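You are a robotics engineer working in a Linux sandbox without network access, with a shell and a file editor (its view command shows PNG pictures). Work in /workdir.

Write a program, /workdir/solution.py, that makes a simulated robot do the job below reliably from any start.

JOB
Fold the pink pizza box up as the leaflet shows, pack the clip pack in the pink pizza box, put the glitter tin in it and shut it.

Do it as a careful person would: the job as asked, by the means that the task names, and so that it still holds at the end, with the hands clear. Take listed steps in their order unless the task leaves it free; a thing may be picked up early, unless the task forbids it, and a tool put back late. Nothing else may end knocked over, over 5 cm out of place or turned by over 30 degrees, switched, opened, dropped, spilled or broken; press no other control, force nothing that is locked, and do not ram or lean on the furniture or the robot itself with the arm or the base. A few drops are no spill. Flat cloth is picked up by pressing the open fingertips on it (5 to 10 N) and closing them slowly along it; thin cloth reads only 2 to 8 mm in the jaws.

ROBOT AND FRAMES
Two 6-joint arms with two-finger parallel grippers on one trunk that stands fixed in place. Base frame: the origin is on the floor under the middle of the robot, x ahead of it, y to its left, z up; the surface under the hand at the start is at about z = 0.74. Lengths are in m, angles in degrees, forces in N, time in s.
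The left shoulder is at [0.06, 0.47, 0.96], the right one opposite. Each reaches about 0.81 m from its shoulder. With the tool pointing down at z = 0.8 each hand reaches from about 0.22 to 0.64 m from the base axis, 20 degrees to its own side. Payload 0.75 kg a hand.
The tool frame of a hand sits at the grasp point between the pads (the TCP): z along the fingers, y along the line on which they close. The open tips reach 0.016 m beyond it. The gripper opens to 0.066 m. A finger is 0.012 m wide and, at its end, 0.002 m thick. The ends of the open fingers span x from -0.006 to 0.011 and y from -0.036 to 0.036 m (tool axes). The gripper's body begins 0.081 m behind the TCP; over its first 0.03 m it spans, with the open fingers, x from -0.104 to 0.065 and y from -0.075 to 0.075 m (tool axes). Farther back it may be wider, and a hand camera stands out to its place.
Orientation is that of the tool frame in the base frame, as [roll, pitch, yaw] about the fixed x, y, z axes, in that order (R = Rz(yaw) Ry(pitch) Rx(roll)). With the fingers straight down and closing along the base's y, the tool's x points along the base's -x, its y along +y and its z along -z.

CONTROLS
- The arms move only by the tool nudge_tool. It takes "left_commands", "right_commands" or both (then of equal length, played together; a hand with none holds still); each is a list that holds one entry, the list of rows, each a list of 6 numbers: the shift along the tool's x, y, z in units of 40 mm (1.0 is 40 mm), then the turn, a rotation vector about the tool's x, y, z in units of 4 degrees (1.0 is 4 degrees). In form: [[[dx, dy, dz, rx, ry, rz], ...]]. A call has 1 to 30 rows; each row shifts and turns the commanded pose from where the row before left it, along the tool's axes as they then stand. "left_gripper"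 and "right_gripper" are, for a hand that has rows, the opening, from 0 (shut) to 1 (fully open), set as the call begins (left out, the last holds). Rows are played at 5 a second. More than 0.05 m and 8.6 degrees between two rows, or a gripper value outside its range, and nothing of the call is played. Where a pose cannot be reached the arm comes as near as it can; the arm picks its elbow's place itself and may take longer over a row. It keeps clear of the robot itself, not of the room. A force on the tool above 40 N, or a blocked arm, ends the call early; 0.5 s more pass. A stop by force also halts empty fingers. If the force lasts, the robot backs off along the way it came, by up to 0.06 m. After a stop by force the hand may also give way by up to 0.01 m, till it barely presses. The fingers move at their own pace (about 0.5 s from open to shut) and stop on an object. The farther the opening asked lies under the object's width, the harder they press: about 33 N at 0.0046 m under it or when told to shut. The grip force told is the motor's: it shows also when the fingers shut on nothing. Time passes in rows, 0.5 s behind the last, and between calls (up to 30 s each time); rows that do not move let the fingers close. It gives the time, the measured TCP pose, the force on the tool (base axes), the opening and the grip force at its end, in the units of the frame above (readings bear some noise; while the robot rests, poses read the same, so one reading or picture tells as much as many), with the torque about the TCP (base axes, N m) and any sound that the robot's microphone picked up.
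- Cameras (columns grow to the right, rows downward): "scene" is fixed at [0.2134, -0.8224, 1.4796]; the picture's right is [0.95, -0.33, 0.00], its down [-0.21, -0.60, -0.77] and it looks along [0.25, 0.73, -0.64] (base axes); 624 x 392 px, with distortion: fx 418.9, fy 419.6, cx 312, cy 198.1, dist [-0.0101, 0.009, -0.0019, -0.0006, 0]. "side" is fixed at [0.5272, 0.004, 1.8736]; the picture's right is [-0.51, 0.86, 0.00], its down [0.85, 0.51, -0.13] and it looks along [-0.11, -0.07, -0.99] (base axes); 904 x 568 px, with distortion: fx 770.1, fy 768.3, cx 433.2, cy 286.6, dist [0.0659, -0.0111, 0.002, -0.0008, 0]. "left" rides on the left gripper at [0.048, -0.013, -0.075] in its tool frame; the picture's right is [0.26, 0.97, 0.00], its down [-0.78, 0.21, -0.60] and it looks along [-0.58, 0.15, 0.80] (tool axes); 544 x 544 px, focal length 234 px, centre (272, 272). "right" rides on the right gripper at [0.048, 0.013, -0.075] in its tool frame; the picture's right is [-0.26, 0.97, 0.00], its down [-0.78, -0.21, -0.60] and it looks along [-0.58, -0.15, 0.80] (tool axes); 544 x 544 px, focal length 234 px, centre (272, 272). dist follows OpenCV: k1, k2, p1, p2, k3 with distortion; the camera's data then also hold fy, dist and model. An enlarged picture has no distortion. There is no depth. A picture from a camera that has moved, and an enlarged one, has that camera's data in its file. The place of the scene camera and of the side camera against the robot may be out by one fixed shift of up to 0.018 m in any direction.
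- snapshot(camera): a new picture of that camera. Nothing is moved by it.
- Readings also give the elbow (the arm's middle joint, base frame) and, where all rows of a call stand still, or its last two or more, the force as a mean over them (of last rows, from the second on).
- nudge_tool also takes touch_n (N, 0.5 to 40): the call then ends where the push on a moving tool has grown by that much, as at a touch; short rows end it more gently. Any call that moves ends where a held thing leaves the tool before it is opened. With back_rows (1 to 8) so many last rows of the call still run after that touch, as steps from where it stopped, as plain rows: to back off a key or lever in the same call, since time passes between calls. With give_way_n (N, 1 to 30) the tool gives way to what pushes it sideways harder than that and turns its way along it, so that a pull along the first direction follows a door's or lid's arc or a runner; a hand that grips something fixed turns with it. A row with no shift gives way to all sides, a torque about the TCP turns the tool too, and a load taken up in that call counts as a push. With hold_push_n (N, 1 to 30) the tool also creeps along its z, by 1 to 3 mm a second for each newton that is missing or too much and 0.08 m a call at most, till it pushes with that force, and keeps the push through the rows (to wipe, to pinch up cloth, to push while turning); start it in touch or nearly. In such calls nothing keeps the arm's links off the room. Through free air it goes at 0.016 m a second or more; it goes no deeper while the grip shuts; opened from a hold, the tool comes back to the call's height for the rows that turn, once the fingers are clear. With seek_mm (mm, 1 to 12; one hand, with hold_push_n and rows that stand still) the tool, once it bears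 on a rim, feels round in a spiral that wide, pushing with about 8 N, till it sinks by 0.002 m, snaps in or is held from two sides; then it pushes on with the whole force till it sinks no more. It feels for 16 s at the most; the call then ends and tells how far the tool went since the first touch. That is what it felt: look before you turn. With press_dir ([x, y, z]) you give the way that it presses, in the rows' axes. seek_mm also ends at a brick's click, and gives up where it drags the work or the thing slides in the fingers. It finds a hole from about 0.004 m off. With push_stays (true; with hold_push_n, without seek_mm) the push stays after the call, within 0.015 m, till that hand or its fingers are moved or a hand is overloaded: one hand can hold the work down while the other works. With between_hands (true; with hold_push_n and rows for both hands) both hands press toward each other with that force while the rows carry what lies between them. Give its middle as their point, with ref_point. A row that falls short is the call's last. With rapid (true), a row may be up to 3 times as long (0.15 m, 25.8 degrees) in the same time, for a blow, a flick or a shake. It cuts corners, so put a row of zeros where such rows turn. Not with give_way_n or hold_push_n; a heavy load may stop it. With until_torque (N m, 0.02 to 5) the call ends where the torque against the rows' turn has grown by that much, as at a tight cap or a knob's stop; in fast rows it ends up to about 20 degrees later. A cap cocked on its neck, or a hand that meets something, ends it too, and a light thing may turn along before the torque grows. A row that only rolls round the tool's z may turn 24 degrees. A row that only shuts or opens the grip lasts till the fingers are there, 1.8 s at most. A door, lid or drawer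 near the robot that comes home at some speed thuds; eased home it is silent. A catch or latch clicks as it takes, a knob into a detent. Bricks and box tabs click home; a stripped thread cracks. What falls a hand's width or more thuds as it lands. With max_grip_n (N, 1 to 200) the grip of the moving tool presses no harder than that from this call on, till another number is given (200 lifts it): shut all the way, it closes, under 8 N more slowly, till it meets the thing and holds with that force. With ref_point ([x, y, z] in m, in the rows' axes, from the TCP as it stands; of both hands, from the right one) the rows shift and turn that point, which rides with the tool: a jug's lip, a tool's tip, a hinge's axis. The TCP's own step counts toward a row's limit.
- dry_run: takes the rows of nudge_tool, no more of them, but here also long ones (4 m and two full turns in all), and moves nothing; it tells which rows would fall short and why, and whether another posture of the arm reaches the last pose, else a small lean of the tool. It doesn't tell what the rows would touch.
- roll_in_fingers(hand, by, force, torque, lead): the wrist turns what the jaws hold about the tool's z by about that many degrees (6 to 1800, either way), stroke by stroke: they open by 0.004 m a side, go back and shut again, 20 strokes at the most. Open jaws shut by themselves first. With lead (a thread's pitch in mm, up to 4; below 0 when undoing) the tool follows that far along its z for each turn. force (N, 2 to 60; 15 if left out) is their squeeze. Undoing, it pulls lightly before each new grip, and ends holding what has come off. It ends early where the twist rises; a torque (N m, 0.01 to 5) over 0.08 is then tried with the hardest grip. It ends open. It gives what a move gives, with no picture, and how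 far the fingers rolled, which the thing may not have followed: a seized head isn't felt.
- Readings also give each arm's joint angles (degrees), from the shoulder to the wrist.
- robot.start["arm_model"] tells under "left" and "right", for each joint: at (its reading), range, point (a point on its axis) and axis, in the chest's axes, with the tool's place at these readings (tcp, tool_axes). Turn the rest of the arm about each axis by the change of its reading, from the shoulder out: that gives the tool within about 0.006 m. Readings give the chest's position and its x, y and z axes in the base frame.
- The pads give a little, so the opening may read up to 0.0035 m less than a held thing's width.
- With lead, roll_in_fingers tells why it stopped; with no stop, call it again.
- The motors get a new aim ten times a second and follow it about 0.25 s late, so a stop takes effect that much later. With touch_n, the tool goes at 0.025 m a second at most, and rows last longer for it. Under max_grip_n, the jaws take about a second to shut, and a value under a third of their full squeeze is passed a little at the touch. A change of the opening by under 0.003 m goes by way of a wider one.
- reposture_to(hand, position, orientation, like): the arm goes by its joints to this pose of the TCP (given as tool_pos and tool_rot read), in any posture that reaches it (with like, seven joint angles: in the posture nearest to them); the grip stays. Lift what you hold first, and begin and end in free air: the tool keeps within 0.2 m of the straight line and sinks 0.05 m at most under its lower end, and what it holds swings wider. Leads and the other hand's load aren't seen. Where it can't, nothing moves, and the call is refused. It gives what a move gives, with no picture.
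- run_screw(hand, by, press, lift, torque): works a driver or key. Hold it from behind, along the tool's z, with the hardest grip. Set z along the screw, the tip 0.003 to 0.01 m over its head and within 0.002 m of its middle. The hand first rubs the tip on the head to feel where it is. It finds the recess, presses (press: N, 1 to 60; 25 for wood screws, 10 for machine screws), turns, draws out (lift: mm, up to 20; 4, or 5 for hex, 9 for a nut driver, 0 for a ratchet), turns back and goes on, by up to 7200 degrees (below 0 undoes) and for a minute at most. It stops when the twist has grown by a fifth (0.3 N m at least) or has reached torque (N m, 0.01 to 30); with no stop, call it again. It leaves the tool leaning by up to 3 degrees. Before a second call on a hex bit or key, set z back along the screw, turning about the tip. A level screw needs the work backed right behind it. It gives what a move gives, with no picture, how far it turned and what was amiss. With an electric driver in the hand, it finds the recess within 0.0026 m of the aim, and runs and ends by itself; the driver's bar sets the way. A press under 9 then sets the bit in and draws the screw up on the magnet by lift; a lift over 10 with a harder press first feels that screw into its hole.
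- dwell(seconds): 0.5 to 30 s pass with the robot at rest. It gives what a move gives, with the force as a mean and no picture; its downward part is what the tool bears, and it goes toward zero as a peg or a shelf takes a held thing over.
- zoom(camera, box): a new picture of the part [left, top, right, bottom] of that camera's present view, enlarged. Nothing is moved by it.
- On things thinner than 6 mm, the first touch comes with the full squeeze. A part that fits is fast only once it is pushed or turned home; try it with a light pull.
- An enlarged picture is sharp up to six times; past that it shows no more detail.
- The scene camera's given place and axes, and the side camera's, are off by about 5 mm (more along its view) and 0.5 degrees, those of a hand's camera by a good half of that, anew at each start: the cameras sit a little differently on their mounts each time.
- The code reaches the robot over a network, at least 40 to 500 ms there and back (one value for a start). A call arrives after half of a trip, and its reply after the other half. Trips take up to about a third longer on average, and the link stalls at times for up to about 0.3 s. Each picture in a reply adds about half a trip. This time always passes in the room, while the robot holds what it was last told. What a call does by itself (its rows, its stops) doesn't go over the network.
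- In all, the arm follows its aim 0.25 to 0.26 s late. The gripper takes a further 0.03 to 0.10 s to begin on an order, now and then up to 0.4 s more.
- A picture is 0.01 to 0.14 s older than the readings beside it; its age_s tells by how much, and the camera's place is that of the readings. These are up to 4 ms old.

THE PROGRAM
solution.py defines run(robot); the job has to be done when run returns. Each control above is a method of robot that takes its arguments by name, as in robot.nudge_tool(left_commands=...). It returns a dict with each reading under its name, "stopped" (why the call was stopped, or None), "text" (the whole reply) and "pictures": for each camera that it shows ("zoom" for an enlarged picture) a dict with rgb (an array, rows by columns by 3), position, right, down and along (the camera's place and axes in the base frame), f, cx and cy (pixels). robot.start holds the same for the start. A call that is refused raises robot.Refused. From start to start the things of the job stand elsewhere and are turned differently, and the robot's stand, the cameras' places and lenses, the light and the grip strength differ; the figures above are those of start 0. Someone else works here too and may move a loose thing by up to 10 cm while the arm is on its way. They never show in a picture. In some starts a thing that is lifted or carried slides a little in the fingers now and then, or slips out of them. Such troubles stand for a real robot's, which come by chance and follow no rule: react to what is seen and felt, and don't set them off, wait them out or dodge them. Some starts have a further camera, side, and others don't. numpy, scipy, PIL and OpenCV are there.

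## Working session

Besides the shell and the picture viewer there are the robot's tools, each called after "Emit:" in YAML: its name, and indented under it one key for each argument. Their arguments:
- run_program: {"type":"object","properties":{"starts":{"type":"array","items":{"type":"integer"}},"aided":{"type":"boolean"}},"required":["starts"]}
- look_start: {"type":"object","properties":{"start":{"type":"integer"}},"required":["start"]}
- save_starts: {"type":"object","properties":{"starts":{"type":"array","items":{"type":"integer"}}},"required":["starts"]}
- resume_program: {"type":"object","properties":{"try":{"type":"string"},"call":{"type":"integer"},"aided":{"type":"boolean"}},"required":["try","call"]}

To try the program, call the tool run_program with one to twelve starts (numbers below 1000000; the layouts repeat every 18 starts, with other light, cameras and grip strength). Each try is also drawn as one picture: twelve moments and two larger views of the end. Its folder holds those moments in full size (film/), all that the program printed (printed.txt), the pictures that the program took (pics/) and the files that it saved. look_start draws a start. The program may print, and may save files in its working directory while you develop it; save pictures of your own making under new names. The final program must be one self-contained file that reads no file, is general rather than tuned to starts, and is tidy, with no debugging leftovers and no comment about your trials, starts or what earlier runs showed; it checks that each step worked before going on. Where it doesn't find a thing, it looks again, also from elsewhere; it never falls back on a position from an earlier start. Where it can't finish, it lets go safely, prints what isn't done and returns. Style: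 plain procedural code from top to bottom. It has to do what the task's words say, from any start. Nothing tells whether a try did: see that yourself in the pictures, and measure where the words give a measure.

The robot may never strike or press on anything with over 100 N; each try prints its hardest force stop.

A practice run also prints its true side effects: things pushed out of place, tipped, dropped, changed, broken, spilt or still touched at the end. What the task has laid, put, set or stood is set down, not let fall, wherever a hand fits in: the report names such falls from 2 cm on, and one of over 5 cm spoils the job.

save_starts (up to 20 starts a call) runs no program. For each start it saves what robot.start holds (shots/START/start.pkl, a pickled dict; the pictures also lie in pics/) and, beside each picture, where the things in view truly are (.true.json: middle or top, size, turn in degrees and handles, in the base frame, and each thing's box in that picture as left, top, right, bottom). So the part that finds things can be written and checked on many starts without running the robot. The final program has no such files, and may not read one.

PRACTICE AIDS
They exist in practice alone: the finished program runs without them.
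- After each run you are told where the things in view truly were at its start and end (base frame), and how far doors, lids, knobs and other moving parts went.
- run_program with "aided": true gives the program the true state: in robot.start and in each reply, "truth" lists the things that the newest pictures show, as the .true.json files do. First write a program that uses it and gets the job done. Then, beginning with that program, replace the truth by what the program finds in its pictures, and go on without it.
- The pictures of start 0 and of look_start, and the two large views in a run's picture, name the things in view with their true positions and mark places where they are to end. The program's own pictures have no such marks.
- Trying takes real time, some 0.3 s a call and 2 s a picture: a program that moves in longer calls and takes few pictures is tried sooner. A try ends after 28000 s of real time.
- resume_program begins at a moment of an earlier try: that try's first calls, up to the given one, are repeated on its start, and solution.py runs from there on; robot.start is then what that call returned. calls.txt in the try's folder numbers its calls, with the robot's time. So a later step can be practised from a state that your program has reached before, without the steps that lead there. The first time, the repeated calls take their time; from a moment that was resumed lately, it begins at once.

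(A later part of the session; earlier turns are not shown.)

```bash
cd /workdir && cat src/arm.py; sed -n 300,345p src/moves.py; cat s.sh lg.sh e.sh; ls pics | head; ls runs | head -12; ls runs/001* runs/002* | head -40
```

```text
"""Fold the pink pizza box, put the clip pack and the glitter tin in it, and shut it.

The hand cameras follow the box with a model of its panels and hinges. Card springs back, so each
crease is bent well past the angle at which it is to stay. Poses are pairs of fingertip position and
tool axes in the base frame; lengths are in m unless they are said to be in mm, angles in degrees.
"""
from itertools import cycle

import cv2
import numpy as np
from scipy.optimize import least_squares
from scipy.spatial.transform import Rotation

HANDS = ('left', 'right')
SIDE = {'left': 1, 'right': -1}
JOINTS = [0, 1, 3, 4, 5, 6]
OPEN = 0.066
# Friction play (rad) and stiffness (N m / rad) of the soft joints.
DEADBAND = np.radians([0.10, 0.07, 0.38, 0.14, 0.17, 0.15])
STIFFNESS = np.array([80.0, 240.0, 260.0, 65.0, 110.0, 30.0])
TIP = np.array([0.0025, 0.0, 0.016])
EX, EY, EZ = np.eye(3)
NO_PUSH = np.zeros((1, 3))
ARM = {}
WORLD = {}


class Setback(Exception):
    """A step did not work out; the message says why."""


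def other(hand):
    return 'right' if hand == 'left' else 'left'


def turn(vector):
    return cv2.Rodrigues(np.asarray(vector, float))[0]


def turn_of(matrix):
    return Rotation.from_matrix(matrix).as_rotvec()


def about(axis, degrees):
    return turn(np.asarray(axis, float) * np.radians(degrees))


def unit(vector):
    vector = np.asarray(vector, float)
    return vector / np.linalg.norm(vector)


def cross(a, b):
    return np.stack([a[..., 1] * b[..., 2] - a[..., 2] * b[..., 1],
                     a[..., 2] * b[..., 0] - a[..., 0] * b[..., 2],
                     a[..., 0] * b[..., 1] - a[..., 1] * b[..., 0]], -1)


def chain(hand, q):
    """Pose of the fingertips, and axis and point of each joint, at joint angles q."""
    arm = ARM[hand]
    R, t, axes, points = np.eye(3), np.zeros(3), [], []
    for axis, point, angle in zip(arm['axes'], arm['points'], q - arm['at']):
        axes.append(R @ axis)
        points.append(R @ point + t)
        step = turn(axis * angle)
        t = t + R @ (point - step @ point)
        R = R @ step
    return R @ arm['tip'] + t, R @ arm['tool'], np.array(axes), np.array(points)


def solve_joints(hand, pose, seed):
    """Joint angles for a fingertip pose, and by how much they miss it."""
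    q = seed.copy()
    for _ in range(40):
        p, R, axes, points = chain(hand, q)
        miss = np.r_[pose[0] - p, 0.3 * turn_of(pose[1] @ R.T)]
        if np.abs(miss).max() < 2e-6:
            break
        J = np.vstack([cross(axes, p - points).T, 0.3 * axes.T])
        step = np.linalg.solve(J.T @ J + 1e-6 * np.eye(6), J.T @ miss)
        stuck = np.clip(q + step * 1e-3, *ARM[hand]['limits']) == q
        if stuck.any():
            J = J * ~stuck
            step = np.linalg.solve(J.T @ J + 1e-3 * np.eye(6), J.T @ miss)
            if np.abs(step).max() < 1e-4:
                break
        q = np.clip(q + step * min(1, 0.3 / (np.abs(step).max() + 1e-12)), *ARM[hand]['limits'])
    return q, np.abs(miss).max()


def take_readings(reply):
    WORLD['clicked'] = WORLD['clicked'] or any('heard' in part and 'click' in part for part in reply['text'].split('\n'))
    for hand in HANDS:
        R = Rotation.from_euler('xyz', reply[hand + '_tool_rot'], degrees=True).as_matrix()
        read = np.radians(np.array(reply[hand + '_joint angles'])[JOINTS])
        fine, _ = solve_joints(hand, (np.array(reply[hand + '_tool_pos']) + R @ TIP, R), read)
        ARM[hand]['q'] = fine if np.abs(fine - read).max() < 0.004 else read
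        ARM[hand]['width'] = reply[hand + '_gripper_width']
        ARM[hand]['force'] = np.array(reply.get(hand + '_mean force', reply[hand + '_force']))


def set_up(robot):
    WORLD.update(robot=robot, clicked=False, overloads=0)
    chest = np.array(robot.start['chest position'])
    for hand in HANDS:
        model = robot.start['arm_model'][hand]
        axes = np.array(model['axis'])[JOINTS]
        tool = Rotation.from_matrix(np.array(model['tool_axes']).T).as_matrix()
        limits = np.radians(np.array(model['range'])[JOINTS].T + [[4], [-4]])
        limits[0, 2] = np.radians(24)
        ARM[hand] = {'at': np.radians(np.array(model['at'])[JOINTS]), 'tool': tool, 'limits': limits,
                     'axes': axes / np.linalg.norm(axes, axis=1)[:, None],
                     'points': np.array(model['point'])[JOINTS] + chest,
                     'tip': np.array(model['tcp']) + chest + tool @ TIP,
                     'offset': np.zeros(6), 'mount': np.zeros(6), 'foot': np.zeros(6), 'lean': np.zeros(6),
                     'push': np.zeros(3), 'grip': OPEN, 'holds': None, 'way down': []}
    take_readings(robot.start)
    for hand in HANDS:
        ARM[hand]['aim'] = ARM[hand]['q'].copy()
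        ARM[hand]['sent'] = ARM[hand]['q'].copy()


def true_pose(hand, q=None):
    """Calibrated fingertip pose at joint readings q (the present ones if left out)."""
    arm = ARM[hand]
    p, R = chain(hand, (arm['q'] if q is None else q) + arm['offset'])[:2]
    F, foot = turn(arm['foot'][3:]), arm['points'][1]
    return F @ (p - foot) + foot + arm['foot'][:3], F @ R


def joints_for(hand, pose, seed):
    """Joint readings at which the fingertips truly have this pose, and the miss."""
    arm = ARM[hand]
    F, foot = turn(arm['foot'][3:]), arm['points'][1]
    q, miss = solve_joints(hand, (F.T @ (pose[0] - arm['foot'][:3] - foot) + foot, F.T @ pose[1]), seed + arm['offset'])
    return q - arm['offset'], miss


def aimed(hand):
    return true_pose(hand, ARM[hand]['aim'])


def jump(hand, q):
    """Go to q by the joints; this also fixes the robot's commanded pose to a known one."""
    (p, R), robot = chain(hand, q)[:2], WORLD['robot']
    try:
        reply = robot.reposture_to(hand=hand, position=(p - R @ TIP).tolist(), like=np.insert(np.degrees(q), 2, 0.0).tolist(),
                                   orientation=Rotation.from_matrix(R).as_euler('xyz', degrees=True).tolist())
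    except robot.Refused as refusal:
        raise Setback(str(refusal))
    take_readings(reply)
    ARM[hand].update(aim=q.copy(), sent=q.copy(), lean=np.zeros(6), push=np.zeros(3))
    if reply['stopped']:
        start_afresh(hand)
        raise Setback('the %s hand met something on its way' % hand)


def order_for(hand, q, push):
    """The joint command that brings the arm to q, against its sag and friction, and makes the tips push."""
    arm = ARM[hand]
    p, _, axes, points = chain(hand, q)
    masses = ((0.8, (points[1] + points[2]) / 2, 2), (0.7, (points[2] + points[4]) / 2, 3),
              (0.9, 0.65 * points[4] + 0.35 * p, 3))
    weight = np.zeros(6)
    for mass, centre, joints in masses:
        weight[1:joints] += cross(axes, centre - points)[1:joints, 2] * mass * -9.8
    load = cross(axes, p - points) @ push
    band = DEADBAND + np.radians([0, 0.095 * abs(weight[1] + 0.5 * load[1]), 0, 0, 0, 0])
    arm['lean'] = np.clip(arm['lean'] + 6 * (q - arm['aim']) / band, -1, 1)
    arm['aim'] = q
    band[1:3] /= 1 + (push[2] / 16) ** 4
    return q + arm['lean'] * band - np.radians(0.13) * weight + load / STIFFNESS


def start_afresh(hand):
    """After a stop the robot holds the hand where it is."""
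    ARM[hand].update(aim=ARM[hand]['q'].copy(), lean=np.zeros(6), push=np.zeros(3))
    ARM[hand]['sent'] = order_for(hand, ARM[hand]['aim'], np.zeros(3))


def rows_between(hand, q, q2):
    """As few rows for nudge_tool as lead from one joint command to another."""
    for parts in range(1, 99):
        poses = [chain(hand, mark)[:2] for mark in np.linspace(q, q2, parts + 1)]
        rows = np.array([np.r_[R.T @ (p2 - R2 @ TIP - p + R @ TIP) / 0.04, np.degrees(turn_of(R.T @ R2)) / 4]
                         for (p, R), (p2, R2) in zip(poses, poses[1:])])
        if np.linalg.norm(rows[:, :3], axis=1).max() < 1.15 and np.linalg.norm(rows[:, 3:], axis=1).max() < 2.14:
            break
    return rows.tolist()


def play(hand, path, grip=None, rest=0, push=None, **options):
    """Play a joint path; push is the force of the tips at its end, or one force for each entry. False if it was cut short."""
    robot, arm, before, rows = WORLD['robot'], ARM[hand], dict(ARM[hand]), []
    forces = np.array(arm['push'] if push is None else push, float)
    if forces.ndim == 1:
        forces = np.linspace(arm['push'], forces, len(path) + 1)[1:]
    for k in range(len(path) + rest):
        order = order_for(hand, path[min(k, len(path) - 1)], forces[min(k, len(forces) - 1)])
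        rows += rows_between(hand, arm['sent'], order)
        arm.update(sent=order, push=forces[-1])
    if grip is not None:
        grip = float(np.clip(grip, 0, OPEN))
        if abs(grip - arm['grip']) > 0.0032 or grip > arm['width'] + 0.005:
            arm['grip'], options[hand + '_gripper'] = grip, grip / OPEN
    for first in range(0, len(rows), 30):
        try:
            reply = robot.nudge_tool(**{hand + '_commands': [rows[first:first + 30]]}, **options)
        except robot.Refused as refusal:
            arm.update(before)
            raise Setback(str(refusal))
        options.pop(hand + '_gripper', None)
        take_readings(reply)
        if reply['stopped'] or 'out of reach' in reply['text']:
            start_afresh(hand)
            if reply['stopped']:
                WORLD['overloads'] += 'force' in reply['stopped']
                aim, force = ARM[other(hand)]['aim'], ARM[other(hand)]['push']
                start_afresh(other(hand))
                for _ in range(4 if force.any() else 0):
                    if play(other(hand), [aim], push=force):
                        break
            return False
    return True


def line(hand, poses, step, twist):
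    """Joint path along straight lines through fingertip poses."""
    q, (p, R), path = ARM[hand]['aim'], aimed(hand), []
    for p2, R2 in poses:
        spin = turn_of(R2 @ R.T)
        count = int(np.ceil(max(1, np.linalg.norm(p2 - p) / step, np.degrees(np.linalg.norm(spin)) / twist) - 1e-3))
        for k in range(1, count + 1):
            q, miss = joints_for(hand, (p + (p2 - p) * k / count, turn(spin * k / count) @ R), q)
            if miss > 0.015:
                raise Setback('the %s hand cannot get there' % hand)
            path.append(q)
        p, R = p2, R2
    return path


def move(hand, poses, step=0.02, twist=6.0, **options):
    return play(hand, line(hand, poses, step, twist), **options)


def follow(hand, poses, forces, **options):
    """One row for each pose, with the tips pushing as given."""
    return play(hand, line(hand, poses, 1, 90), push=np.array(forces), **options)


def posture(hand, pose):
    """Joint angles for a pose with the elbow up and the wrist not flipped, or None."""
    out = radial(hand, pose[0])
    for roll in (0, -100, 100):
        seed = np.radians([-SIDE[hand] * np.degrees(np.arctan2(out[1], out[0])), 25, 85, 0, 55, roll])
        q, miss = joints_for(hand, pose, seed)
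        if miss < 0.001 and abs(q[3]) < np.radians(110):
            return q
    return None


def ease(hand, poses):
    """How well the arm gets through these poses: 1 when far from a stretched elbow or straight wrist, under 0 not at all."""
    q, worst = posture(hand, poses[0]), 1.0
    if q is None:
        return -9.0
    for pose in poses:
        before = q
        q, miss = joints_for(hand, pose, q)
        if miss > 0.001 or q[4] * before[4] < 0:
            return -5.0
        angles = np.degrees(q)
        worst = min(worst, (abs(angles[4]) - 4) / 14, (angles[2] - 24) / 12, (66 - angles[1]) / 6,
                    (168 - max(abs(angles[3]), abs(angles[5]))) / 15)
    return worst


def tool_axes(pointing, camera_side):
    """Tool orientation from the way the fingers point and the side on which the camera sits."""
    z = unit(pointing)
    x = unit(camera_side - z * (z @ camera_side))
    return np.column_stack([x, np.cross(z, x), z])


def radial(hand, point):
    return unit((np.asarray(point) - ARM[hand]['points'][1]) * [1, 1, 0])


def leaning(hand, point, tilt, roll=0.0, skew=0.0):
    """Orientation with the fingers down, tilted away from the shoulder and rolled about themselves."""
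    out = about(EZ, skew) @ radial(hand, point)
    R = tool_axes(out * np.sin(np.radians(tilt)) - EZ * np.cos(np.radians(tilt)), -out)
    return R @ about(EZ, roll)
            if rest < 50:
                raise
            return False
        if not count or not is_over(hand, (at(*place, 0), R), 0.06, 25):
            fly(hand, (at(*place, 0), R), 0.13)
        if count and flat:
            first_stroke(hand, at(*place, 0), out, about(cross(out, EZ), next(rolls)) @ R, length, force)
        elif count:
            stroke(hand, at(*place, 3) - out * inset + EZ * tip_down(R), out, R, steps, force - 4 * (rest > 12))
            bend += 4 * (rest > 55)
        force = max(21, force - 2 * (WORLD['overloads'] > overloads))
        loose = [swing(name, 0, 108)] + [swing(ear, -60, 0) for ear in family(name)[1:] if rest > 25]
        look(hand, *place, *(loose if count or not flat else []), here=True)
    raise Setback('the %s does not stay up' % name)


def against(point, normal, R, depth):
    """Pose at which the shut fingers touch a point from behind the normal, this far up from their tips."""
    n = unit(R.T @ normal * [1, 1, 0])
    reach = abs(n[1]) * (0.002 + 0.41 * depth) + abs(n[0]) * (0.005 + (0.2 if n[0] > 0 else 0.38) * depth)
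    return point + R @ (EZ * depth - n * reach), R


def fold_ear(hand, side, end, bend):
    """Sweep an ear round its hinge with the shut fingertips."""
    ear, point = '%s %s ear' % (side, end), np.array([SIGNS[side] * 149, 138 if end == 'front' else -138, 0])
    angles = np.r_[BOX['angles'][ear] - 22, np.linspace(BOX['angles'][ear], bend, 11)]
    edge = [on(ear, point, {ear: angle}) for angle in angles]
    normals = [unit(on(ear, point + EZ, {ear: angle}) - place) for angle, place in zip(angles, edge)]
    choices = []
    for tilt in (0, 8, 16, 24, 32, 40):
        for skew in (0, 35, -35):
            for roll in (0, 60, -60, 120, -120):
                R = leaning(hand, edge[5], tilt, roll, skew)
                choices.append(([against(place, normal, R, 0.022) for place, normal in zip(edge, normals)], tilt / 60))
    poses = easiest(hand, choices)
    fly(hand, poses[0], 0.08)
    move(hand, poses[:1], step=0.025, grip=0, max_grip_n=200)
    if true_pose(hand)[0][2] > poses[0][0][2] + 0.012:
        raise Setback('the %s hand came down on the %s' % (hand, ear))
    follow(hand, poses[1:], [normal * angle / 80 for angle, normal in zip(angles, normals)][1:], rest=1)
    move(hand, [poses[-3], lifted(poses[-5], 0.09)], step=0.025, push=NO_PUSH)


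# The front wall, and the inner wall that rolls down over the ears.

#!/bin/bash
cd /workdir; O=${OUT:-/tmp/fake}; mkdir -p $O; cat dev/arm.py dev/box.py dev/dbg.py dev/cal0.py dev/moves.py dev/$1.py > $O/sol.py; echo RESUME=None >> $O/sol.py; SOL=$O/sol.py OMP_NUM_THREADS=1 python3 tools/sim.py 2>&1 | tail -${TL:-70}
#!/bin/bash
cd /workdir; date; n=$(ls runs | tail -1 | cut -d_ -f1); for d in runs/${n}_*; do echo $d; tail -5 $d/printed.txt | cut -c1-200; grep -v ' off \[' $d/log.txt | cut -c1-${1:-170}; done
#!/bin/bash
cd /workdir; ./mk.sh dev/arm.py dev/box.py dev/dbg.py dev/cal0.py dev/moves.py dev/$1.py
002_start0
003_start3
004_start17
005_start15
005_start17
006_start17
007_start17
008_start17
009_start17
010_start17
011_start17
012_start17
runs/002_start0:
calls.txt
film.png
printed.txt
solution.pyls: cannot access 'runs/001*': No such file or directory
```

```bash
cd /workdir && ls runs/043_start232 | grep -v -E "snap|look" ; awk '/CP back_ears/,/CP back_wall/' runs/043_start232/log.txt | cut -c1-170
```

```text
calls.txt
cp_back_ears.pkl
cp_back_wall.pkl
cp_clip_pack.pkl
cp_find_blank.pkl
cp_front_ears.pkl
cp_front_wall.pkl
cp_glitter_tin.pkl
cp_inner_wall.pkl
cp_lid.pkl
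cp_side_walls.pkl
cp_wings_and_flap.pkl
film.png
log.txt
printed.txt
solution.py
CP back_ears 318 t466
hold_wall n319 t468 l 1,102,27 e0,3,-3 F-3,4,13 w8.3  B406,-99,-2
SEEN n321 r 184/191 P410,-96,-2 d4,3  0.3s
bear n322 t472 r -116,-233,15 e0,-3,0 F0,-0,2 w62.9  B406,-100,-2
bear n323 t474 r -119,-232,0 e-3,-2,-3 F-2,-1,15 w62.8  B406,-100,-2
first_stroke n324 t475 r -114,-232,0 e-1,-2,-3 F-9,-0,19 w46.3 nw=1 B406,-100,-2
first_stroke n325 t477 r -108,-233,13 e-1,-3,-4 F-13,-3,21 w43.5 nw=41 B406,-100,-2
ease_off n326 t478 r -105,-232,14 e1,-2,-4 F-0,0,-1 w43.5 nw=15 B406,-100,-2
ease_off n327 t480 r -112,-233,15 e-1,-3,-3 F3,1,-1 w55.0  B407,-99,-1
ease_off n328 t480 r -118,-232,15 e-0,-2,-2 F2,1,-1 w65.9  B407,-99,-1
ease_off n329 t482 r -120,-231,53 e0,-1,-1 F2,2,-1 w65.9  B407,-100,-1
rise n330 t483 r -121,-230,129 e-1,-0,-1 F-0,0,-2 w65.9  B407,-100,-1
SEEN n331 r 199/203 P411,-96,-1 d4,4 nw=14(15)~3 0.9s
bear n332 t486 r -112,-232,14 e0,-2,-0 F1,-0,1 w65.9  B407,-100,-1
bear n333 t488 r -114,-233,0 e-2,-3,-3 F1,-1,12 w65.6  B407,-100,-1
stroke n334 t489 r -111,-233,0 e-2,-3,-3 F1,-1,16 w53.7  B406,-100,-2
stroke n335 t491 r -102,-234,14 e-6,-4,-4 F-8,-5,22 w38.2 nw=63 B409,-99,-1
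ease_off n336 t492 r -99,-234,15 e-5,-4,-4 F-6,-4,3 w38.0 nw=64 B410,-99,0
ease_off n337 t493 r -101,-232,16 e0,-2,-4 F1,1,2 w51.3 nw=32 B411,-99,0
ease_off n338 t494 r -109,-232,15 e1,-2,-4 F3,1,1 w65.9  B411,-99,0
ease_off n339 t496 r -112,-232,54 e-0,-2,-0 F3,1,-1 w66.1  B411,-99,0
rise n340 t497 r -115,-232,128 e-3,-2,-2 F0,-1,-2 w66.1  B411,-99,0
SEEN n341 r 202/206 P415,-95,0 d5,3 nw=32(32) 1.0s
bear n342 t500 r -108,-233,16 e-1,-3,1 F1,1,1 w66.1  B411,-99,0
bear n343 t502 r -109,-234,0 e-2,-4,-3 F-1,-2,17 w66.1  B411,-99,0
stroke n344 t503 r -104,-234,0 e-1,-4,-3 F1,-2,15 w52.8  B411,-99,0
stroke n345 t505 r -92,-234,10 e-5,-4,-5 F-8,-2,18 w25.0 nw=108 B410,-99,0
stroke n346 t506 r -89,-234,5 e-9,-4,-4 F-11,-3,21 w9.3 nw=132 B410,-99,0
stroke n347 t507 r -88,-233,4 e-11,-3,-3 F-11,-5,24 w6.0 nw=144 B410,-99,0
ease_off n348 t508 r -81,-234,5 e-5,-4,-3 F-9,-3,10 w5.4 nw=139 top=82 B414,-98,1
ease_off n349 t510 r -86,-233,10 e-2,-3,-4 F0,-0,2 w25.8 nw=101 B414,-98,1
ease_off n350 t511 r -94,-233,14 e-0,-3,-4 F4,2,-0 w45.6 nw=77 B414,-98,1
ease_off n351 t512 r -105,-233,16 e-1,-3,-4 F3,0,-2 w65.7  B415,-98,1
ease_off n352 t514 r -108,-231,53 e-1,-1,-1 F2,1,-1 w65.7  B415,-98,1
rise n353 t515 r -107,-231,128 e1,-1,-2 F-0,0,-2 w65.7  B415,-98,1
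SEEN n354 r 193/197 P419,-94,1 d4,3 nw=77(77) 0.9s
bear n355 t518 r -87,-231,15 e1,-1,0 F1,1,1 w55.5  B415,-98,1
bear n356 t520 r -90,-233,0 e-2,-3,-3 F-2,-1,18 w55.3  B415,-98,1
stroke n357 t521 r -83,-233,0 e-0,-3,-3 F1,-1,15 w39.8  B414,-98,1
stroke n358 t523 r -76,-233,10 e-2,-3,-6 F-3,-2,19 w25.7 nw=129 B414,-98,1
stroke n359 t525 r -76,-233,6 e-8,-3,-5 F-9,-1,18 w14.0 nw=150 B414,-98,1
stroke n360 t526 r -75,-233,4 e-11,-3,-3 F-13,-4,24 w9.2 nw=160 B414,-98,1
ease_off n361 t526 r -69,-233,6 e-6,-3,-3 F-9,-4,8 w8.0 nw=157 B417,-97,2
ease_off n362 t527 r -76,-233,12 e-0,-3,-4 F4,2,1 w38.0 nw=102 B418,-96,3
ease_off n363 t529 r -91,-232,16 e-2,-2,-4 F4,1,-1 w66.0 nw=88 B419,-96,3
ease_off n364 t530 r -93,-229,51 e-0,1,-3 F3,1,-1 w66.0  B419,-96,3
rise n365 t531 r -92,-230,128 e0,0,-2 F0,0,-2 w66.0  B419,-96,3
SEEN n366 r 216/222 P422,-93,3 d4,3 nw=88(88) 1.0s
bear n367 t535 r -83,-232,15 e0,-2,-0 F0,1,2 w47.9  B419,-96,3
bear n368 t536 r -85,-233,0 e-1,-3,-3 F-2,-3,16 w47.9  B419,-96,3
stroke n369 t538 r -80,-233,1 e-1,-3,-3 F-1,-1,19 w36.1 nw=90 B418,-96,3
stroke n370 t540 r -72,-233,8 e-2,-3,-5 F-4,-2,20 w21.2 nw=140 B418,-97,2
stroke n371 t540 r -71,-233,5 e-5,-3,-5 F-6,-2,18 w10.7 nw=160 B418,-97,2
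stroke n372 t542 r -72,-233,4 e-8,-3,-3 F-10,-2,25 w9.0 nw=162 B418,-97,3
ease_off n373 t543 r -70,-233,5 e-7,-3,-4 F-10,-3,9 w8.3  B419,-96,3
ease_off n374 t544 r -75,-232,12 e0,-2,-4 F3,1,2 w37.2 nw=106 B421,-96,3
ease_off n375 t545 r -90,-232,16 e-0,-2,-4 F4,2,-1 w66.2 nw=93 B421,-96,3
ease_off n376 t546 r -94,-231,52 e-1,-1,-2 F2,1,-2 w66.2  B421,-96,3
rise n377 t547 r -95,-232,126 e-2,-2,-4 F1,-1,-2 w66.2  B421,-96,3
SEEN n378 r 237/251 P425,-93,4 d4,3 nw=93(93) 0.9s
hold_wall n379 t550 l -59,94,27 e1,2,-3 F4,-6,-3 w8.4  B348,-106,-4
hold_wall n380 t551 l -5,98,26 e-0,3,-4 F3,-3,-0 w8.3  B347,-106,-4
SEEN n382 r 141/146 P350,-103,-4 d3,3  0.4s
bear n383 t555 r 114,-231,16 e-2,-1,0 F0,1,0 w63.2  B347,-105,-4
bear n384 t556 r 112,-232,0 e-4,-2,-3 F0,0,17 w63.2  B346,-105,-4
first_stroke n385 t558 r 110,-232,-0 e-2,-2,-4 F11,-0,28 w54.4  B346,-105,-4
CUT n386 row 6 (right hand): the force on the tool passed its limit at 44 N (the re
first_stroke n387 t562 l 1,102,26 e-1,3,-4 F-5,6,8 w8.3 fw=18 B346,-105,-4
first_stroke n387 t562 r 107,-231,18 e-1,0,-0 F-0,0,-0 w50.8  B346,-105,-4
ease_off n388 t562 r 105,-232,15 e-3,-2,-4 F1,0,8 w49.9  B346,-105,-4
ease_off n389 t564 r 114,-231,12 e-5,-1,-5 F-4,-1,17 w65.1  B345,-105,-5
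ease_off n390 t565 r 116,-231,49 e-4,-1,-5 F-4,-2,0 w65.8  B345,-105,-5
rise n391 t566 r 117,-230,124 e-3,0,-6 F-1,0,-3 w65.8  B346,-105,-5
SEEN n392 r 149/154 P348,-103,-4 d2,2 fw=17(18)~3 0.6s
bear n393 t569 r 107,-233,9 e-4,-3,-6 F1,-1,1 w65.8  B346,-106,-5
bear n394 t570 r 108,-233,-1 e-4,-3,-4 F-5,-3,24 w65.1  B346,-106,-5
stroke n395 t571 r 109,-234,0 e1,-4,-3 F6,1,11 w56.8 fw=19 B346,-106,-4
stroke n396 t573 r 96,-235,14 e1,-5,-4 F7,-0,14 w37.8 fw=66 B342,-106,-7
ease_off n397 t574 r 93,-236,14 e0,-6,-4 F4,-2,4 w38.4 fw=62 B341,-106,-7
ease_off n398 t575 r 104,-234,14 e-5,-4,-6 F-6,-5,19 w65.2 fw=30 B340,-106,-8
ease_off n399 t576 r 107,-232,48 e-5,-2,-7 F-2,-1,0 w66.1  B340,-106,-8
rise n400 t578 r 110,-230,123 e-2,0,-7 F1,-1,-2 w66.1  B340,-106,-8
SEEN n401 r 155/162 P342,-103,-7 d3,2 fw=32(30) 0.6s
bear n402 t580 r 103,-232,9 e-4,-2,-6 F1,-0,2 w66.1  B340,-106,-8
bear n403 t582 r 104,-233,-1 e-4,-3,-3 F-5,-3,23 w65.1  B340,-106,-8
stroke n404 t583 r 101,-233,-0 e-2,-3,-3 F4,0,11 w52.9 fw=42 B341,-106,-7
stroke n405 t585 r 87,-233,10 e0,-3,-4 F4,1,17 w26.4 fw=107 B339,-106,-8
stroke n406 t586 r 83,-233,6 e2,-3,-3 F4,-1,18 w11.3 fw=130 B339,-106,-8
stroke n407 t587 r 84,-233,8 e8,-3,1 F11,0,19 w3.2 fw=138 B339,-106,-8
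ease_off n408 t588 r 80,-233,7 e5,-3,-1 F8,0,12 w4.8 fw=141 B338,-106,-9
ease_off n409 t589 r 86,-234,11 e-3,-4,-4 F3,-0,4 w34.1 fw=90 B337,-106,-9
ease_off n410 t590 r 96,-233,15 e-8,-3,-4 F-1,-0,0 w66.1 fw=76 B337,-106,-9
ease_off n411 t592 r 102,-230,50 e-5,-0,-4 F-2,-1,-0 w66.1  B337,-106,-9
rise n412 t593 r 106,-230,126 e-2,0,-4 F0,-0,-1 w66.1  B337,-106,-9
SEEN n413 r 135/138 P340,-103,-9 d3,3 fw=76(76) 0.6s
bear n414 t596 r 85,-233,12 e-3,-3,-3 F1,1,1 w57.1  B337,-106,-9
bear n415 t597 r 84,-234,-1 e-4,-4,-4 F-3,-2,30 w56.7  B337,-106,-9
stroke n416 t599 r 79,-234,-0 e-4,-4,-3 F2,-1,10 w42.9 fw=86 B338,-106,-9
stroke n417 t600 r 72,-234,12 e-1,-4,-4 F3,-0,13 w30.0 fw=119 B335,-106,-10
stroke n418 t601 r 69,-234,7 e1,-4,-4 F6,0,10 w15.3 fw=148 B335,-106,-10
stroke n419 t602 r 67,-234,6 e3,-4,-2 F8,0,12 w9.2 fw=158 B335,-106,-10
ease_off n420 t603 r 65,-234,7 e2,-4,-2 F6,0,5 w8.5 fw=156 B334,-106,-11
ease_off n421 t604 r 72,-234,12 e-3,-4,-4 F2,-2,6 w36.6 fw=104 B334,-106,-11
ease_off n422 t606 r 84,-233,15 e-5,-3,-5 F0,-2,5 w64.9 fw=86 B334,-106,-11
ease_off n423 t607 r 88,-232,48 e-5,-2,-6 F-2,-1,0 w65.7  B334,-106,-11
rise n424 t608 r 88,-231,124 e-4,-1,-6 F1,-0,-2 w65.7  B334,-106,-11
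SEEN n425 r 135/139 P336,-102,-11 d3,3 fw=86(86) 0.6s
bear n426 t611 r 80,-231,14 e-4,-1,-2 F1,1,1 w50.0  B334,-106,-11
bear n427 t613 r 78,-232,0 e-6,-2,-4 F-1,-1,19 w49.4  B334,-106,-11
stroke n428 t614 r 78,-232,0 e-2,-2,-4 F3,0,16 w45.2 fw=90 B334,-106,-11
stroke n429 t616 r 70,-231,12 e-4,-1,-5 F-1,-0,19 w30.8 fw=133 B334,-106,-11
stroke n430 t617 r 67,-231,9 e-3,-1,-5 F4,1,14 w19.0 fw=152 B334,-106,-11
stroke n431 t618 r 65,-232,6 e-1,-2,-5 F5,0,15 w9.5 fw=166 B334,-107,-11
ease_off n432 t619 r 61,-231,7 e-2,-1,-2 F3,-1,7 w13.5 fw=162 B333,-107,-11
ease_off n433 t620 r 66,-231,11 e-5,-1,-4 F-1,-1,6 w28.6 fw=140 B333,-107,-11
ease_off n434 t620 r 75,-231,13 e-5,-1,-5 F-2,-0,6 w47.6 fw=103 B333,-107,-11
ease_off n435 t622 r 84,-231,16 e-6,-1,-3 F-1,-1,-0 w65.4 fw=93 B333,-107,-11
ease_off n436 t623 r 89,-231,51 e-4,-1,-4 F-1,-1,-0 w65.4  B333,-107,-11
rise n437 t624 r 89,-230,124 e-4,0,-6 F0,0,-1 w65.4  B333,-107,-11
SEEN n438 r 159/165 P336,-103,-11 d4,4 fw=93(93) 1.2s
hold_wall n439 t627 l 12,109,26 e-1,1,-4 F-3,4,-0 w8.6  B370,-102,4
hold_wall n440 t628 l 4,102,25 e-0,1,-5 F-2,1,13 w8.6  B370,-102,4
SEEN n442 r 95/100 P379,-98,3 d9,3  1.0s
bear n443 t633 r 0,-380,15 e0,-2,0 F0,0,0 w62.4  B370,-102,4
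bear n444 t634 r -3,-380,-0 e-3,-2,-3 F3,-1,12 w62.5  B370,-102,4
first_stroke n445 t636 r -3,-377,-1 e-3,-2,-3 F-1,-10,29 w46.0  B370,-102,4
first_stroke n446 t638 r -3,-372,13 e-3,-2,-4 F-2,-11,26 w43.5 flap=40 B370,-101,4
ease_off n447 t639 r -5,-367,13 e-5,-0,-5 F1,0,-2 w38.8 flap=16 B370,-101,4
ease_off n448 t640 r -5,-380,13 e-5,0,-4 F3,0,-0 w65.9  B371,-101,4
ease_off n449 t642 r 1,-383,52 e1,-1,-2 F0,-1,-2 w65.9  B371,-101,4
rise n450 t643 r -0,-382,127 e-0,0,-3 F-0,0,-2 w65.9  B371,-101,4
SEEN n451 r 82/84 P375,-98,4 d5,3 flap=15(16)~3 0.4s
bear n452 t646 r -1,-375,15 e-1,-1,0 F0,-0,1 w65.9  B371,-101,4
bear n453 t647 r -4,-374,-0 e-4,-0,-3 F-0,-1,16 w65.8  B371,-101,4
stroke n454 t648 r -4,-370,-0 e-4,0,-3 F-2,-1,24 w55.8  B371,-101,4
stroke n455 t650 r -4,-370,15 e-4,-12,-3 F1,-13,20 w36.6 flap=64 B371,-101,4
ease_off n456 t651 r -4,-370,15 e-4,-15,-3 F-2,-9,7 w37.8 flap=63 B371,-101,4
ease_off n457 t652 r -4,-374,15 e-4,-3,-4 F2,-1,-1 w65.5 flap=32 B371,-101,4
ease_off n458 t654 r -1,-376,51 e-1,-2,-3 F-0,0,-1 w66.0  B371,-101,4
rise n459 t655 r 0,-375,127 e0,-0,-3 F-0,-0,-1 w66.0  B371,-101,4
SEEN n460 r 68/68 P374,-99,4 d4,2 flap=33(32) 0.7s
bear n461 t658 r -1,-369,15 e-1,-0,0 F0,-1,2 w66.0  B371,-101,4
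bear n462 t659 r -4,-368,-0 e-4,1,-3 F1,-1,15 w66.0  B371,-101,4
stroke n463 t661 r -4,-361,-0 e-4,3,-3 F-0,2,21 w52.0 flap=39 B371,-101,4
stroke n464 t663 r -4,-345,10 e-4,3,-5 F-0,0,20 w26.2 flap=114 B371,-101,4
stroke n465 t664 r -5,-343,5 e-5,-0,-5 F-1,-2,21 w10.9 flap=142 B371,-101,4
ease_off n466 t665 r -5,-345,6 e-5,-5,-3 F-4,-2,11 w12.6 flap=132 B371,-101,4
ease_off n467 t666 r -4,-356,12 e-4,-4,-4 F2,-1,1 w38.4 flap=84 B371,-101,4
ease_off n468 t666 r -3,-368,15 e-3,-2,-4 F3,-1,0 w65.6 flap=73 B371,-101,4
ease_off n469 t668 r -1,-370,52 e-1,-1,-2 F-0,0,-3 w66.3  B371,-101,4
rise n470 t669 r 1,-368,127 e1,1,-3 F-0,-1,-2 w66.3  B371,-101,4
SEEN n471 r 61/63 P375,-99,4 d4,2 flap=75(73) 0.7s
SEEN n473 r 142/159 P373,-98,4 d3,2 fw=91(92) 0.5s
SEEN n475 r 317/319 P375,-99,4 d4,2 nw=92(93) 0.6s
CP wings_and_flap 475 t674
hold_wall n476 t675 l 24,105,27 e0,3,-3 F-3,5,1 w8.5  B388,-96,1
hold_wall n477 t676 l 2,102,25 e0,2,-5 F-1,2,10 w8.5  B388,-96,1
SEEN n479 r 340/343 P392,-93,1 d4,2  0.4s
raise_back n481 t682 l -0,116,25 e-1,3,-6 F3,-4,-3 w8.5 lid=-2 B387,-82,1 z47 tilt25
raise_back n482 t685 r -1,-314,56 e-1,0,-2 F3,-1,-3 w0.0  B387,-81,1 z47 tilt25
raise_back n483 t687 l 0,100,27 e-1,1,-3 F-2,6,1 w8.5 back=12 lid=10 B388,-98,1 z6 tilt2
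raise_back n484 t688 l 1,100,25 e-1,1,-5 F-1,2,11 w8.6  B388,-98,1 z4 tilt2
raise_back n485 t692 r 5,-119,76 e5,-4,1 F-1,-2,-1 w0.0 back=83 fbe=89 lid=6 nbe=89 B388,-98,2 z2 tilt1
raise_back n486 t694 r 4,-105,74 e4,-6,-1 F-2,-6,-0 w0.0 back=91 lid=14 B388,-98,2
raise_back n487 t698 r -0,-289,224 e-0,-3,-1 F-3,0,0 w0.0 fbe=87 lid=-2 nbe=88 B388,-98,2
rise n488 t698 r -1,-289,249 e-1,-2,-1 F-0,-1,-2 w0.0  B388,-98,2
open_jaws n490 t702 r -82,-241,176 e-1,-1,-2 F2,0,-0 w65.7  B388,-98,2
SEEN n491 r 288/297 P392,-95,2 d5,2 back=23 lid=-1(-2) 1.3s
hold_wall n492 t704 l 2,102,25 e-0,1,-5 F-1,2,0 w8.5  B388,-98,2
release n493 t705 l 1,102,25 e-1,1,-5 F-0,1,0 w29.5 inner=97 B388,-98,2
release n494 t706 l -6,99,61 e-3,-1,-3 F-0,-0,-2 w29.5  B388,-98,2
rise n495 t707 l -6,99,105 e-2,-2,-5 F-0,-0,-1 w29.5 back=24 B388,-98,2
CP back_wall 495 t707
```

```bash
cd /workdir
ls keep/final2; sed -n 1,330p src/see.py
```

```text
solution.py
src


def card_shapes():
    """Each panel as a convex solid (planes, and which of them are pink) and as points along its outline (mm)."""
    outlines = {name: np.array(panel[3], np.float32) for name, panel in PANELS.items()}
    solids, borders = {}, {}

    def sides(outline):
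        sense = np.sign(cv2.contourArea(outline, True))
        return [(a, b, sense * unit([b[1] - a[1], a[0] - b[0], 0])) for a, b in zip(outline, np.roll(outline, -1, 0))]

    for name, outline in outlines.items():
        planes, points = [(0, 0, 1, 3, True), (0, 0, -1, 0, True)], []
        for a, b, out in sides(cv2.convexHull(outline[outline[:, 1] < 211])[:, 0]):
            beyond = tuple(map(float, (a + b) / 2 + out[:2] * 0.5))
            hinge = any(cv2.pointPolygonTest(outlines[other], beyond, False) > 0 for other in outlines if other != name)
            planes.append((*out, out[:2] @ a, hinge))
        for a, b, _ in sides(outline):
            length = np.linalg.norm(b - a)
            if length > 8:
                points += [(*(a + (b - a) * s / length), 0, *(b - a) / length, 0) for s in np.linspace(3, length - 3, int(length / 6) + 1)]
        solids[name], borders[name] = np.array(planes, float), np.array(points, float)
    return solids, borders


SOLIDS, BORDERS = card_shapes()
# Brightness from which a picture is washed out, so that pink cannot be told from white.
GLARE = 260
# Where each camera sees its own open fingers: the pixels that were dark in all its pictures.
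FINGERS = dict.fromkeys(HANDS, True)


def camera_pose(hand, shot):
    """Calibrated place and axes (right, down and along, as columns) of the camera that took a picture."""
    (p, R), (p2, R2), mount = chain(hand, shot['q'])[:2], true_pose(hand, shot['q']), ARM[hand]['mount']
    axes = np.column_stack([shot[key] for key in ('right', 'down', 'along')])
    return p2 + R2 @ (R.T @ (shot['position'] - p) + mount[:3]), R2 @ turn(mount[3:]) @ R.T @ axes


def develop(hand, picture):
    """A picture with its camera's pose and three layers: pinkness, brightness and what the black arms hide."""
    shot = dict(picture, q=ARM[hand]['q'].copy(), hand=hand)
    rgb = cv2.GaussianBlur(np.asarray(picture['rgb'], np.float32), (0, 0), 0.6)
    pink, light = rgb @ np.float32([0.6, -1, 0.4]), rgb.mean(2) + 10
    dark = light < 0.42 * np.percentile(light, 75)
    FINGERS[hand] = FINGERS[hand] & dark
    arms = np.uint8(FINGERS[hand] | dark & (pink < 0.12 * light))
    hidden = cv2.dilate(cv2.morphologyEx(arms, cv2.MORPH_OPEN, np.ones((7, 7))), np.ones((3, 3)))
    shot.update(layers=np.dstack([pink, light, 1 - np.float32(hidden)]), camera=camera_pose(hand, shot))
    return shot


def take_picture(hand):
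    return develop(hand, WORLD['robot'].snapshot(camera=hand)['pictures'][hand])


def project(shot, camera, points):
    seen = (points - camera[0]) @ camera[1]
    return shot['f'] * seen[..., :2] / np.maximum(seen[..., 2:], 1e-4) + [shot['cx'] - 0.5, shot['cy'] - 0.5]


def sample(image, pixels):
    return cv2.remap(image, np.float32(pixels.clip(-9, 9999)), None, cv2.INTER_LINEAR)


def pink_votes(shot, pixels):
    """From 1 where the picture is pink to -1 where it is not; 0 where that cannot be seen."""
    pink, light, clear = np.moveaxis(sample(shot['layers'], pixels), 2, 0)
    return np.clip(pink / (light + 1) * 20 - 1.5, -1, 1) * clear * np.float32(np.where(light < GLARE, 1, 0.3))


def rays_through(shot, camera, pixels):
    return np.c_[(pixels - [shot['cx'] - 0.5, shot['cy'] - 0.5]) / shot['f'], np.ones(len(pixels))] @ camera[1].T


def cast(placed, origin, rays):
    """How far each ray goes till it meets the card, and whether it meets pink there and not a cut edge."""
    depth, pink = np.full(len(rays), np.inf), np.zeros(len(rays), bool)
    for name, (M, t) in placed.items():
        normals = SOLIDS[name][:, :3] @ M.T * 1e6
        slope = normals @ rays.T + 1e-9
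        reach = (SOLIDS[name][:, 3] - normals @ (origin - t))[:, None] / slope
        entries = np.where(slope < 0, reach, -np.inf)
        first = entries.max(0)
        hit = (first > 0) & (first < np.minimum(depth, np.where(slope > 0, reach, np.inf).min(0)))
        depth[hit], pink[hit] = first[hit], SOLIDS[name][entries[:, hit].argmax(0), 4] > 0
    return depth, pink


def outline_in(shot, camera, placed, names):
    """Points where pink card should end in a picture: their panel, flat place, pixel and the way out of the pink."""
    panel, flat, points, alongs = [], [], [], []
    for name in names:
        M, t = placed[name]
        for level in (0, 3):
            panel.append(np.full(len(BORDERS[name]), list(PANELS).index(name)))
            flat.append(BORDERS[name][:, :3] + [0, 0, level])
            points.append(flat[-1] @ M.T + t)
            alongs.append(BORDERS[name][:, 3:] @ M.T)
    panel, flat, points, alongs = map(np.concatenate, (panel, flat, points, alongs))
    pixels = project(shot, camera, points)
    keep = sample(shot['layers'], pixels[None])[0, :, 2] > 0.99
    panel, flat, points, alongs, pixels = panel[keep], flat[keep], points[keep], alongs[keep], pixels[keep]
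    normals = (project(shot, camera, points + alongs) - pixels)[:, ::-1] * [1, -1]
    normals /= np.linalg.norm(normals, axis=1)[:, None] + 1e-12
    probes = np.vstack([pixels + normals * k for k in (-2.2, -0.4, 0.4, 2.2)])
    depth, pink = cast(placed, camera[0], rays_through(shot, camera, probes))
    depth, pink = depth.reshape(4, -1), pink.reshape(4, -1)
    keep = ((np.abs(depth[1:3].min(0) - (points - camera[0]) @ camera[1][:, 2]) < 0.006)
            & (pink[0] == pink[1]) & (pink[1] != pink[2]) & (pink[2] == pink[3]))
    return panel[keep], flat[keep], pixels[keep], (normals * np.where(pink[0], 1, -1)[:, None])[keep]


def find_edges(shot, pixels, normals, span):
    """Along each normal, the offset of the best step from pink to anything else, and whether there is one."""
    if not len(pixels):
        return np.zeros(0), np.zeros(0, bool)
    offsets = np.arange(-span - 3, span + 3.1, 0.5)
    pink, light, clear = np.moveaxis(sample(shot['layers'], pixels[:, None] + normals[:, None] * offsets[:, None]), 2, 0)
    tint = pink / (light + 1)
    inside, outside = tint[:, 1:-11], np.minimum(tint[:, 9:-3], tint[:, 11:-1])
    fall = pink[:, 4:-8] - pink[:, 8:-4]
    good = (inside > 0.045) & (outside < np.minimum(0.6 * inside, 0.14)) & (clear[:, 12:] > 0.5) & (fall > 0.2 * pink[:, 1:-11])
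    best = np.argmax(good * fall / (1 + (offsets[6:-6] / span) ** 2), 1).clip(1, fall.shape[1] - 2)
    before, peak, after = (fall[np.arange(len(best)), best + k] for k in (-1, 0, 1))
    fine = np.clip((before - after) / np.minimum(before - 2 * peak + after, -1e-3), -2, 2) / 4
    return offsets[6:-6][best] + fine, good[np.arange(len(best)), best]


def fit(shot, pose, angles, spread, spans, start=None, skip=()):
    """Match the box to a picture. The unknowns are changes of its pose (3), of the camera (6) and of the hinges."""
    def state(x):
        changed = {name: angles[name] + change for name, change in zip(HINGES, x[9:])}
        return pose + x[:3], changed, (shot['camera'][0] + x[3:6], turn(x[6:9]) @ shot['camera'][1])

    def pixels_at(x):
        here, changed, camera = state(x)
        M, t = (np.array(part)[panel] for part in zip(*frames(here, changed).values()))
        return project(shot, camera, np.einsum('nij,nj->ni', M, flat) + t)

    x = np.zeros(len(spread)) if start is None else start.copy()
    for span in spans:
        here, changed, camera = state(x)
        panel, flat, pixels, normals = outline_in(shot, camera, frames(here, changed), [n for n in PANELS if n not in skip])
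        offsets, found = find_edges(shot, pixels, normals, span)
        J = np.column_stack([((pixels_at(x + step * 1e-3) - pixels) * normals).sum(1) * 1e3 for step in np.diag(spread)])
        change = np.zeros(len(x))
        for scale in np.geomspace(span / 2, max(0.6, span / 6), 8):
            weights = found / (1 + ((offsets - J @ change) / scale) ** 2) ** 2 / max(1.5, span / 2) ** 2
            H = (J.T * weights) @ J + np.eye(len(x))
            change = np.linalg.solve(H, (J.T * weights) @ offsets - x / spread)
        x += change * spread
    matched = found & (np.abs(offsets - J @ change) < 1.5)
    expected = matched | (sample(shot['layers'], np.vstack([pixels - 3 * normals, [0, 0]])[None])[0, :-1, 1] < GLARE)
    here, changed, camera = state(x)
    return {'x': x, 'pose': here, 'angles': changed, 'camera': camera, 'covariance': np.linalg.inv(H) * np.outer(spread, spread),
            'matched': np.bincount(panel[matched], minlength=len(PANELS)), 'expected': np.bincount(panel[expected], minlength=len(PANELS))}


def family(name):
    """A panel and all that hang on it."""
    return [name] + [member for child in PANELS if PANELS[child][0] == name for member in family(child)]


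def best_guess(shot, seen, guesses):
    """Of several settings of some hinges, the one at which the card's outline and area match the picture best."""
    grid = np.mgrid[2:shot['rgb'].shape[1]:7, 2:shot['rgb'].shape[0]:7].reshape(2, -1).T
    camera, votes, scores = seen['camera'], pink_votes(shot, grid[None])[0], []
    for guess in guesses:
        placed = frames(seen['pose'], {**seen['angles'], **guess})
        offsets, found = find_edges(shot, *outline_in(shot, camera, placed, PANELS)[2:], 4)
        area = votes @ cast(placed, camera[0], rays_through(shot, camera, grid))[1]
        scores.append(np.sum(found / (1 + (offsets / 2) ** 2) - 0.3) + 0.4 * area)
    return guesses[int(np.argmax(scores))]


def track(shot, groups, slack):
    """Fit the box as last seen to a picture; each group holds guesses for hinges that may have moved."""
    angles, loose = dict(BOX['angles']), [name for guesses in groups for name in guesses[0]]
    spread = np.r_[slack, slack, 4 * slack, [0.0007] * 3, [0.003] * 3,
                   [8 if name in loose else 2 if abs(angles[name]) > 3 else 0.4 for name in HINGES]]
    wide, skip = 8 + 1500 * slack, [member for name in loose for member in family(name)]
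    best, usual = None, (wide, wide / 2, 5)
    for slide, spans in ((0, usual), (0, (5, 3)), (0, (2 * wide, *usual)), (-0.02, usual), (0.02, usual)):
        pose = BOX['pose'] + way(slide, 0, 0)
        seen = fit(shot, pose, angles, spread, spans, skip=skip if len(spans) < 4 else ())
        for guesses in groups:
            for name, angle in best_guess(shot, seen, guesses).items():
                angles[name] = seen['angles'][name] = angle
                seen['x'][9 + HINGES.index(name)] = 0
        seen = fit(shot, pose, angles, spread, (8, 5, 3, 3), start=seen['x'])
        seen['share'] = seen['matched'].sum() / (seen['expected'].sum() + 5)
        if best is None or seen['share'] > best['share'] + 0.06 * bool(slide):
            best = seen
        if best['share'] > 0.85:
            break
    return best


def update_box(shot, groups, slack):
    """Take over what a picture shows of the box. True if it fits the model and shows the first group of hinges."""
    def clear(names):
        places = [9 + HINGES.index(name) for name in names]
        return np.linalg.eigvalsh(seen['covariance'][np.ix_(places, places)])[0] < 4 ** 2

    seen = track(shot, groups, slack)
    if seen['share'] < 0.65 or seen['matched'].sum() < 40:
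        return False
    BOX['pose'] = seen['pose']
    for names in [[name] for name in HINGES] + [guesses[0] for guesses in groups]:
        if clear(names):
            BOX['angles'].update({name: seen['angles'][name] for name in names})
    return not groups or clear(groups[0][0])


def swing(name, low, high):
    """A group of guesses for one hinge."""
    return [{name: angle} for angle in range(low, high + 1, 6)]


def plane(xs, ys, height):
    return np.stack(np.meshgrid(xs, ys, [TABLE + height]), -1)[:, :, 0]


def search(shots):
    """Coarse pose of the box anywhere on the table: where its shape covers the pink best."""
    xs, ys, reach = np.arange(-0.4, 1.25, 0.006), np.arange(-1.1, 0.9, 0.006), np.arange(-75, 76) * 0.006
    votes = np.mean([pink_votes(shot, project(shot, shot['camera'], plane(xs, ys, 0))) for shot in shots], 0)
    pose, origin = BOX['pose'], shots[0]['camera'][0]
    for _ in range(2):
        rays = (plane(reach, reach, 0).reshape(-1, 3) @ turn([0, 0, pose[2]]).T + [pose[0], pose[1], 0]) - origin
        shape = np.float32(np.isfinite(cast(frames(pose, BOX['angles']), origin, rays)[0])).reshape(len(reach), -1)
        shape = 2 * shape - cv2.dilate(shape, np.ones((11, 11)))
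        found = []
        for yaw in range(-90, 91, 3):
            turned = cv2.warpAffine(shape, cv2.getRotationMatrix2D((75, 75), -yaw, 1), shape.shape)
            _, score, _, (i, j) = cv2.minMaxLoc(cv2.matchTemplate(votes, turned, cv2.TM_CCORR))
            found.append((score, xs[i + 75], ys[j + 75], np.radians(yaw)))
        pose = np.array(max(found)[1:])
    return pose


def calibrate(shots):
    """Fit each arm's joint offsets, its camera's mount and the blank's pose to pictures of the flat blank.

    Gives the number of pictures that agree with the result, for the hand that has fewer of them."""
    spread, measured = np.r_[[1e-6] * 3, [0.02] * 3, [0.1] * 3, [1e-3] * 14], []
    for shot in shots:
        shot['camera'] = camera_pose(shot['hand'], shot)
        seen = fit(shot, BOX['pose'], BOX['angles'], spread, (45, 30, 20, 12, 8, 5, 3, 3))
        if seen['matched'].sum() > max(60, 0.7 * seen['expected'].sum()):
            noise = seen['covariance'][3:9, 3:9] * 0.05 + np.diag([0.0004] * 3 + [0.001] * 3) ** 2
            measured.append((shot, seen['camera'], np.linalg.inv(np.linalg.cholesky(noise))))
    if len(measured) < 6:
        return 0
    prior = np.r_[np.tile(np.repeat([0.03, 0.003, 0.005, 0.002, 0.003], [6, 3, 3, 3, 3]), 2), 0.05, 0.05, 0.1]

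    def misfit(x):
        for hand, part in zip(HANDS, np.split(x[:36] * prior[:36], 2)):
            ARM[hand].update(offset=part[:6], mount=part[6:12], foot=part[12:])
        shift, spin, errors = np.r_[x[36:38] * prior[36:38], 0], turn([0, 0, x[38] * prior[38]]), [x]
        for shot, (position, axes), weight in measured:
            p, R = camera_pose(shot['hand'], shot)
            errors.append(weight @ np.r_[p - at(0, 0, 0) - shift - spin @ (position - at(0, 0, 0)), turn_of(R @ (spin @ axes).T)])
        return np.hstack(errors)

    x = least_squares(misfit, np.zeros(39), loss='soft_l1', f_scale=2).x
    errors = np.sqrt(np.mean(misfit(x)[39:].reshape(-1, 6) ** 2, 1))
    BOX['pose'] = BOX['pose'] + x[36:] * prior[36:]
    return min(sum(error < 2 and shot['hand'] == hand for error, (shot, _, _) in zip(errors, measured)) for hand in HANDS)


# Half the size of its top (mm), and its print as discs: place along the thing, radius and colour.
GOODS = {'clip pack': ((55, 25), [(0, 70, (205, 222, 212)), (-17.5, 12.5, (155, 125, 200)), (11, 12.5, (230, 232, 228)),
                                  (39.5, 12.5, (220, 118, 152))]),
         'glitter tin': ((26, 26), [(0, 25, (225, 180, 200)), (7, 8.5, (205, 70, 120))])}


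def tints(rgb):
    return np.float32(rgb) @ np.float32([[0, 1, 0], [0.9, -1.5, 0.6], [-1, 0, 1]]).T


def drawing(name, yaw, pitch):
    """What a thing's top looks like from above, and the part of the drawing that it and its rim fill."""
    (length, width), discs = GOODS[name]
    reach = np.arange(-(length + 10) // pitch, (length + 10) // pitch + 1) * pitch
    along, across = np.moveaxis((np.stack(np.meshgrid(reach, reach, [0]), -1)[:, :, 0] @ about(EZ, yaw))[..., :2], 2, 0)
    image = np.full(along.shape + (3,), 95.0)
    for place, radius, colour in discs:
        inside = np.minimum(radius - np.hypot(along - place, across), np.minimum(length - np.abs(along), width - np.abs(across)))
        image += np.clip(inside / pitch / 1.5 + 0.5, 0, 1)[..., None] * (colour - image)
    rim = (np.abs(along) < length + 3) & (np.abs(across) < width + 3) & (np.hypot(along, across) < discs[0][1] + 3)
    return tints(image), np.float32(rim)


def find_good(shot, name, centre, radius, least=0.6):
    """The middle and the heading of a thing whose print matches at least this well within this distance of a point, or None."""
    yaws = np.arange(0, 360, 8 if name == 'clip pack' else 30)
    for pitch in (3, 1):
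        reach = np.arange(-radius - 0.07, radius + 0.07, pitch / 1000)
        pixels = project(shot, shot['camera'], plane(centre[0] + reach, centre[1] + reach, 0.0235))
        top, near, found = tints(sample(shot['rgb'], pixels)), np.uint8(np.abs(reach) <= radius), []
        for yaw in yaws:
            image, rim = drawing(name, yaw, pitch)
            image = (image - np.average(image, (0, 1), np.dstack([rim] * 3))) * rim[..., None]
            sums, squares = (cv2.filter2D(layer, -1, rim) for layer in (top, (top ** 2).sum(2)))
            match = sum(cv2.filter2D(top[..., k], -1, image[..., k]) for k in range(3))
            power = np.abs(squares - (sums ** 2).sum(2) / rim.sum()) + 300 * rim.sum()
            _, score, _, (i, j) = cv2.minMaxLoc(match / np.sqrt(power * (image ** 2).sum()), np.outer(near, near))
            found.append((score, centre[0] + reach[i], centre[1] + reach[j], yaw))
        score, *centre, yaw = max(found)
        radius, yaws = 0.01, yaw + (yaws[1] - yaws[0]) * np.linspace(-1, 1, 11)
    return (np.r_[centre, TABLE], yaw) if score > least else None
```

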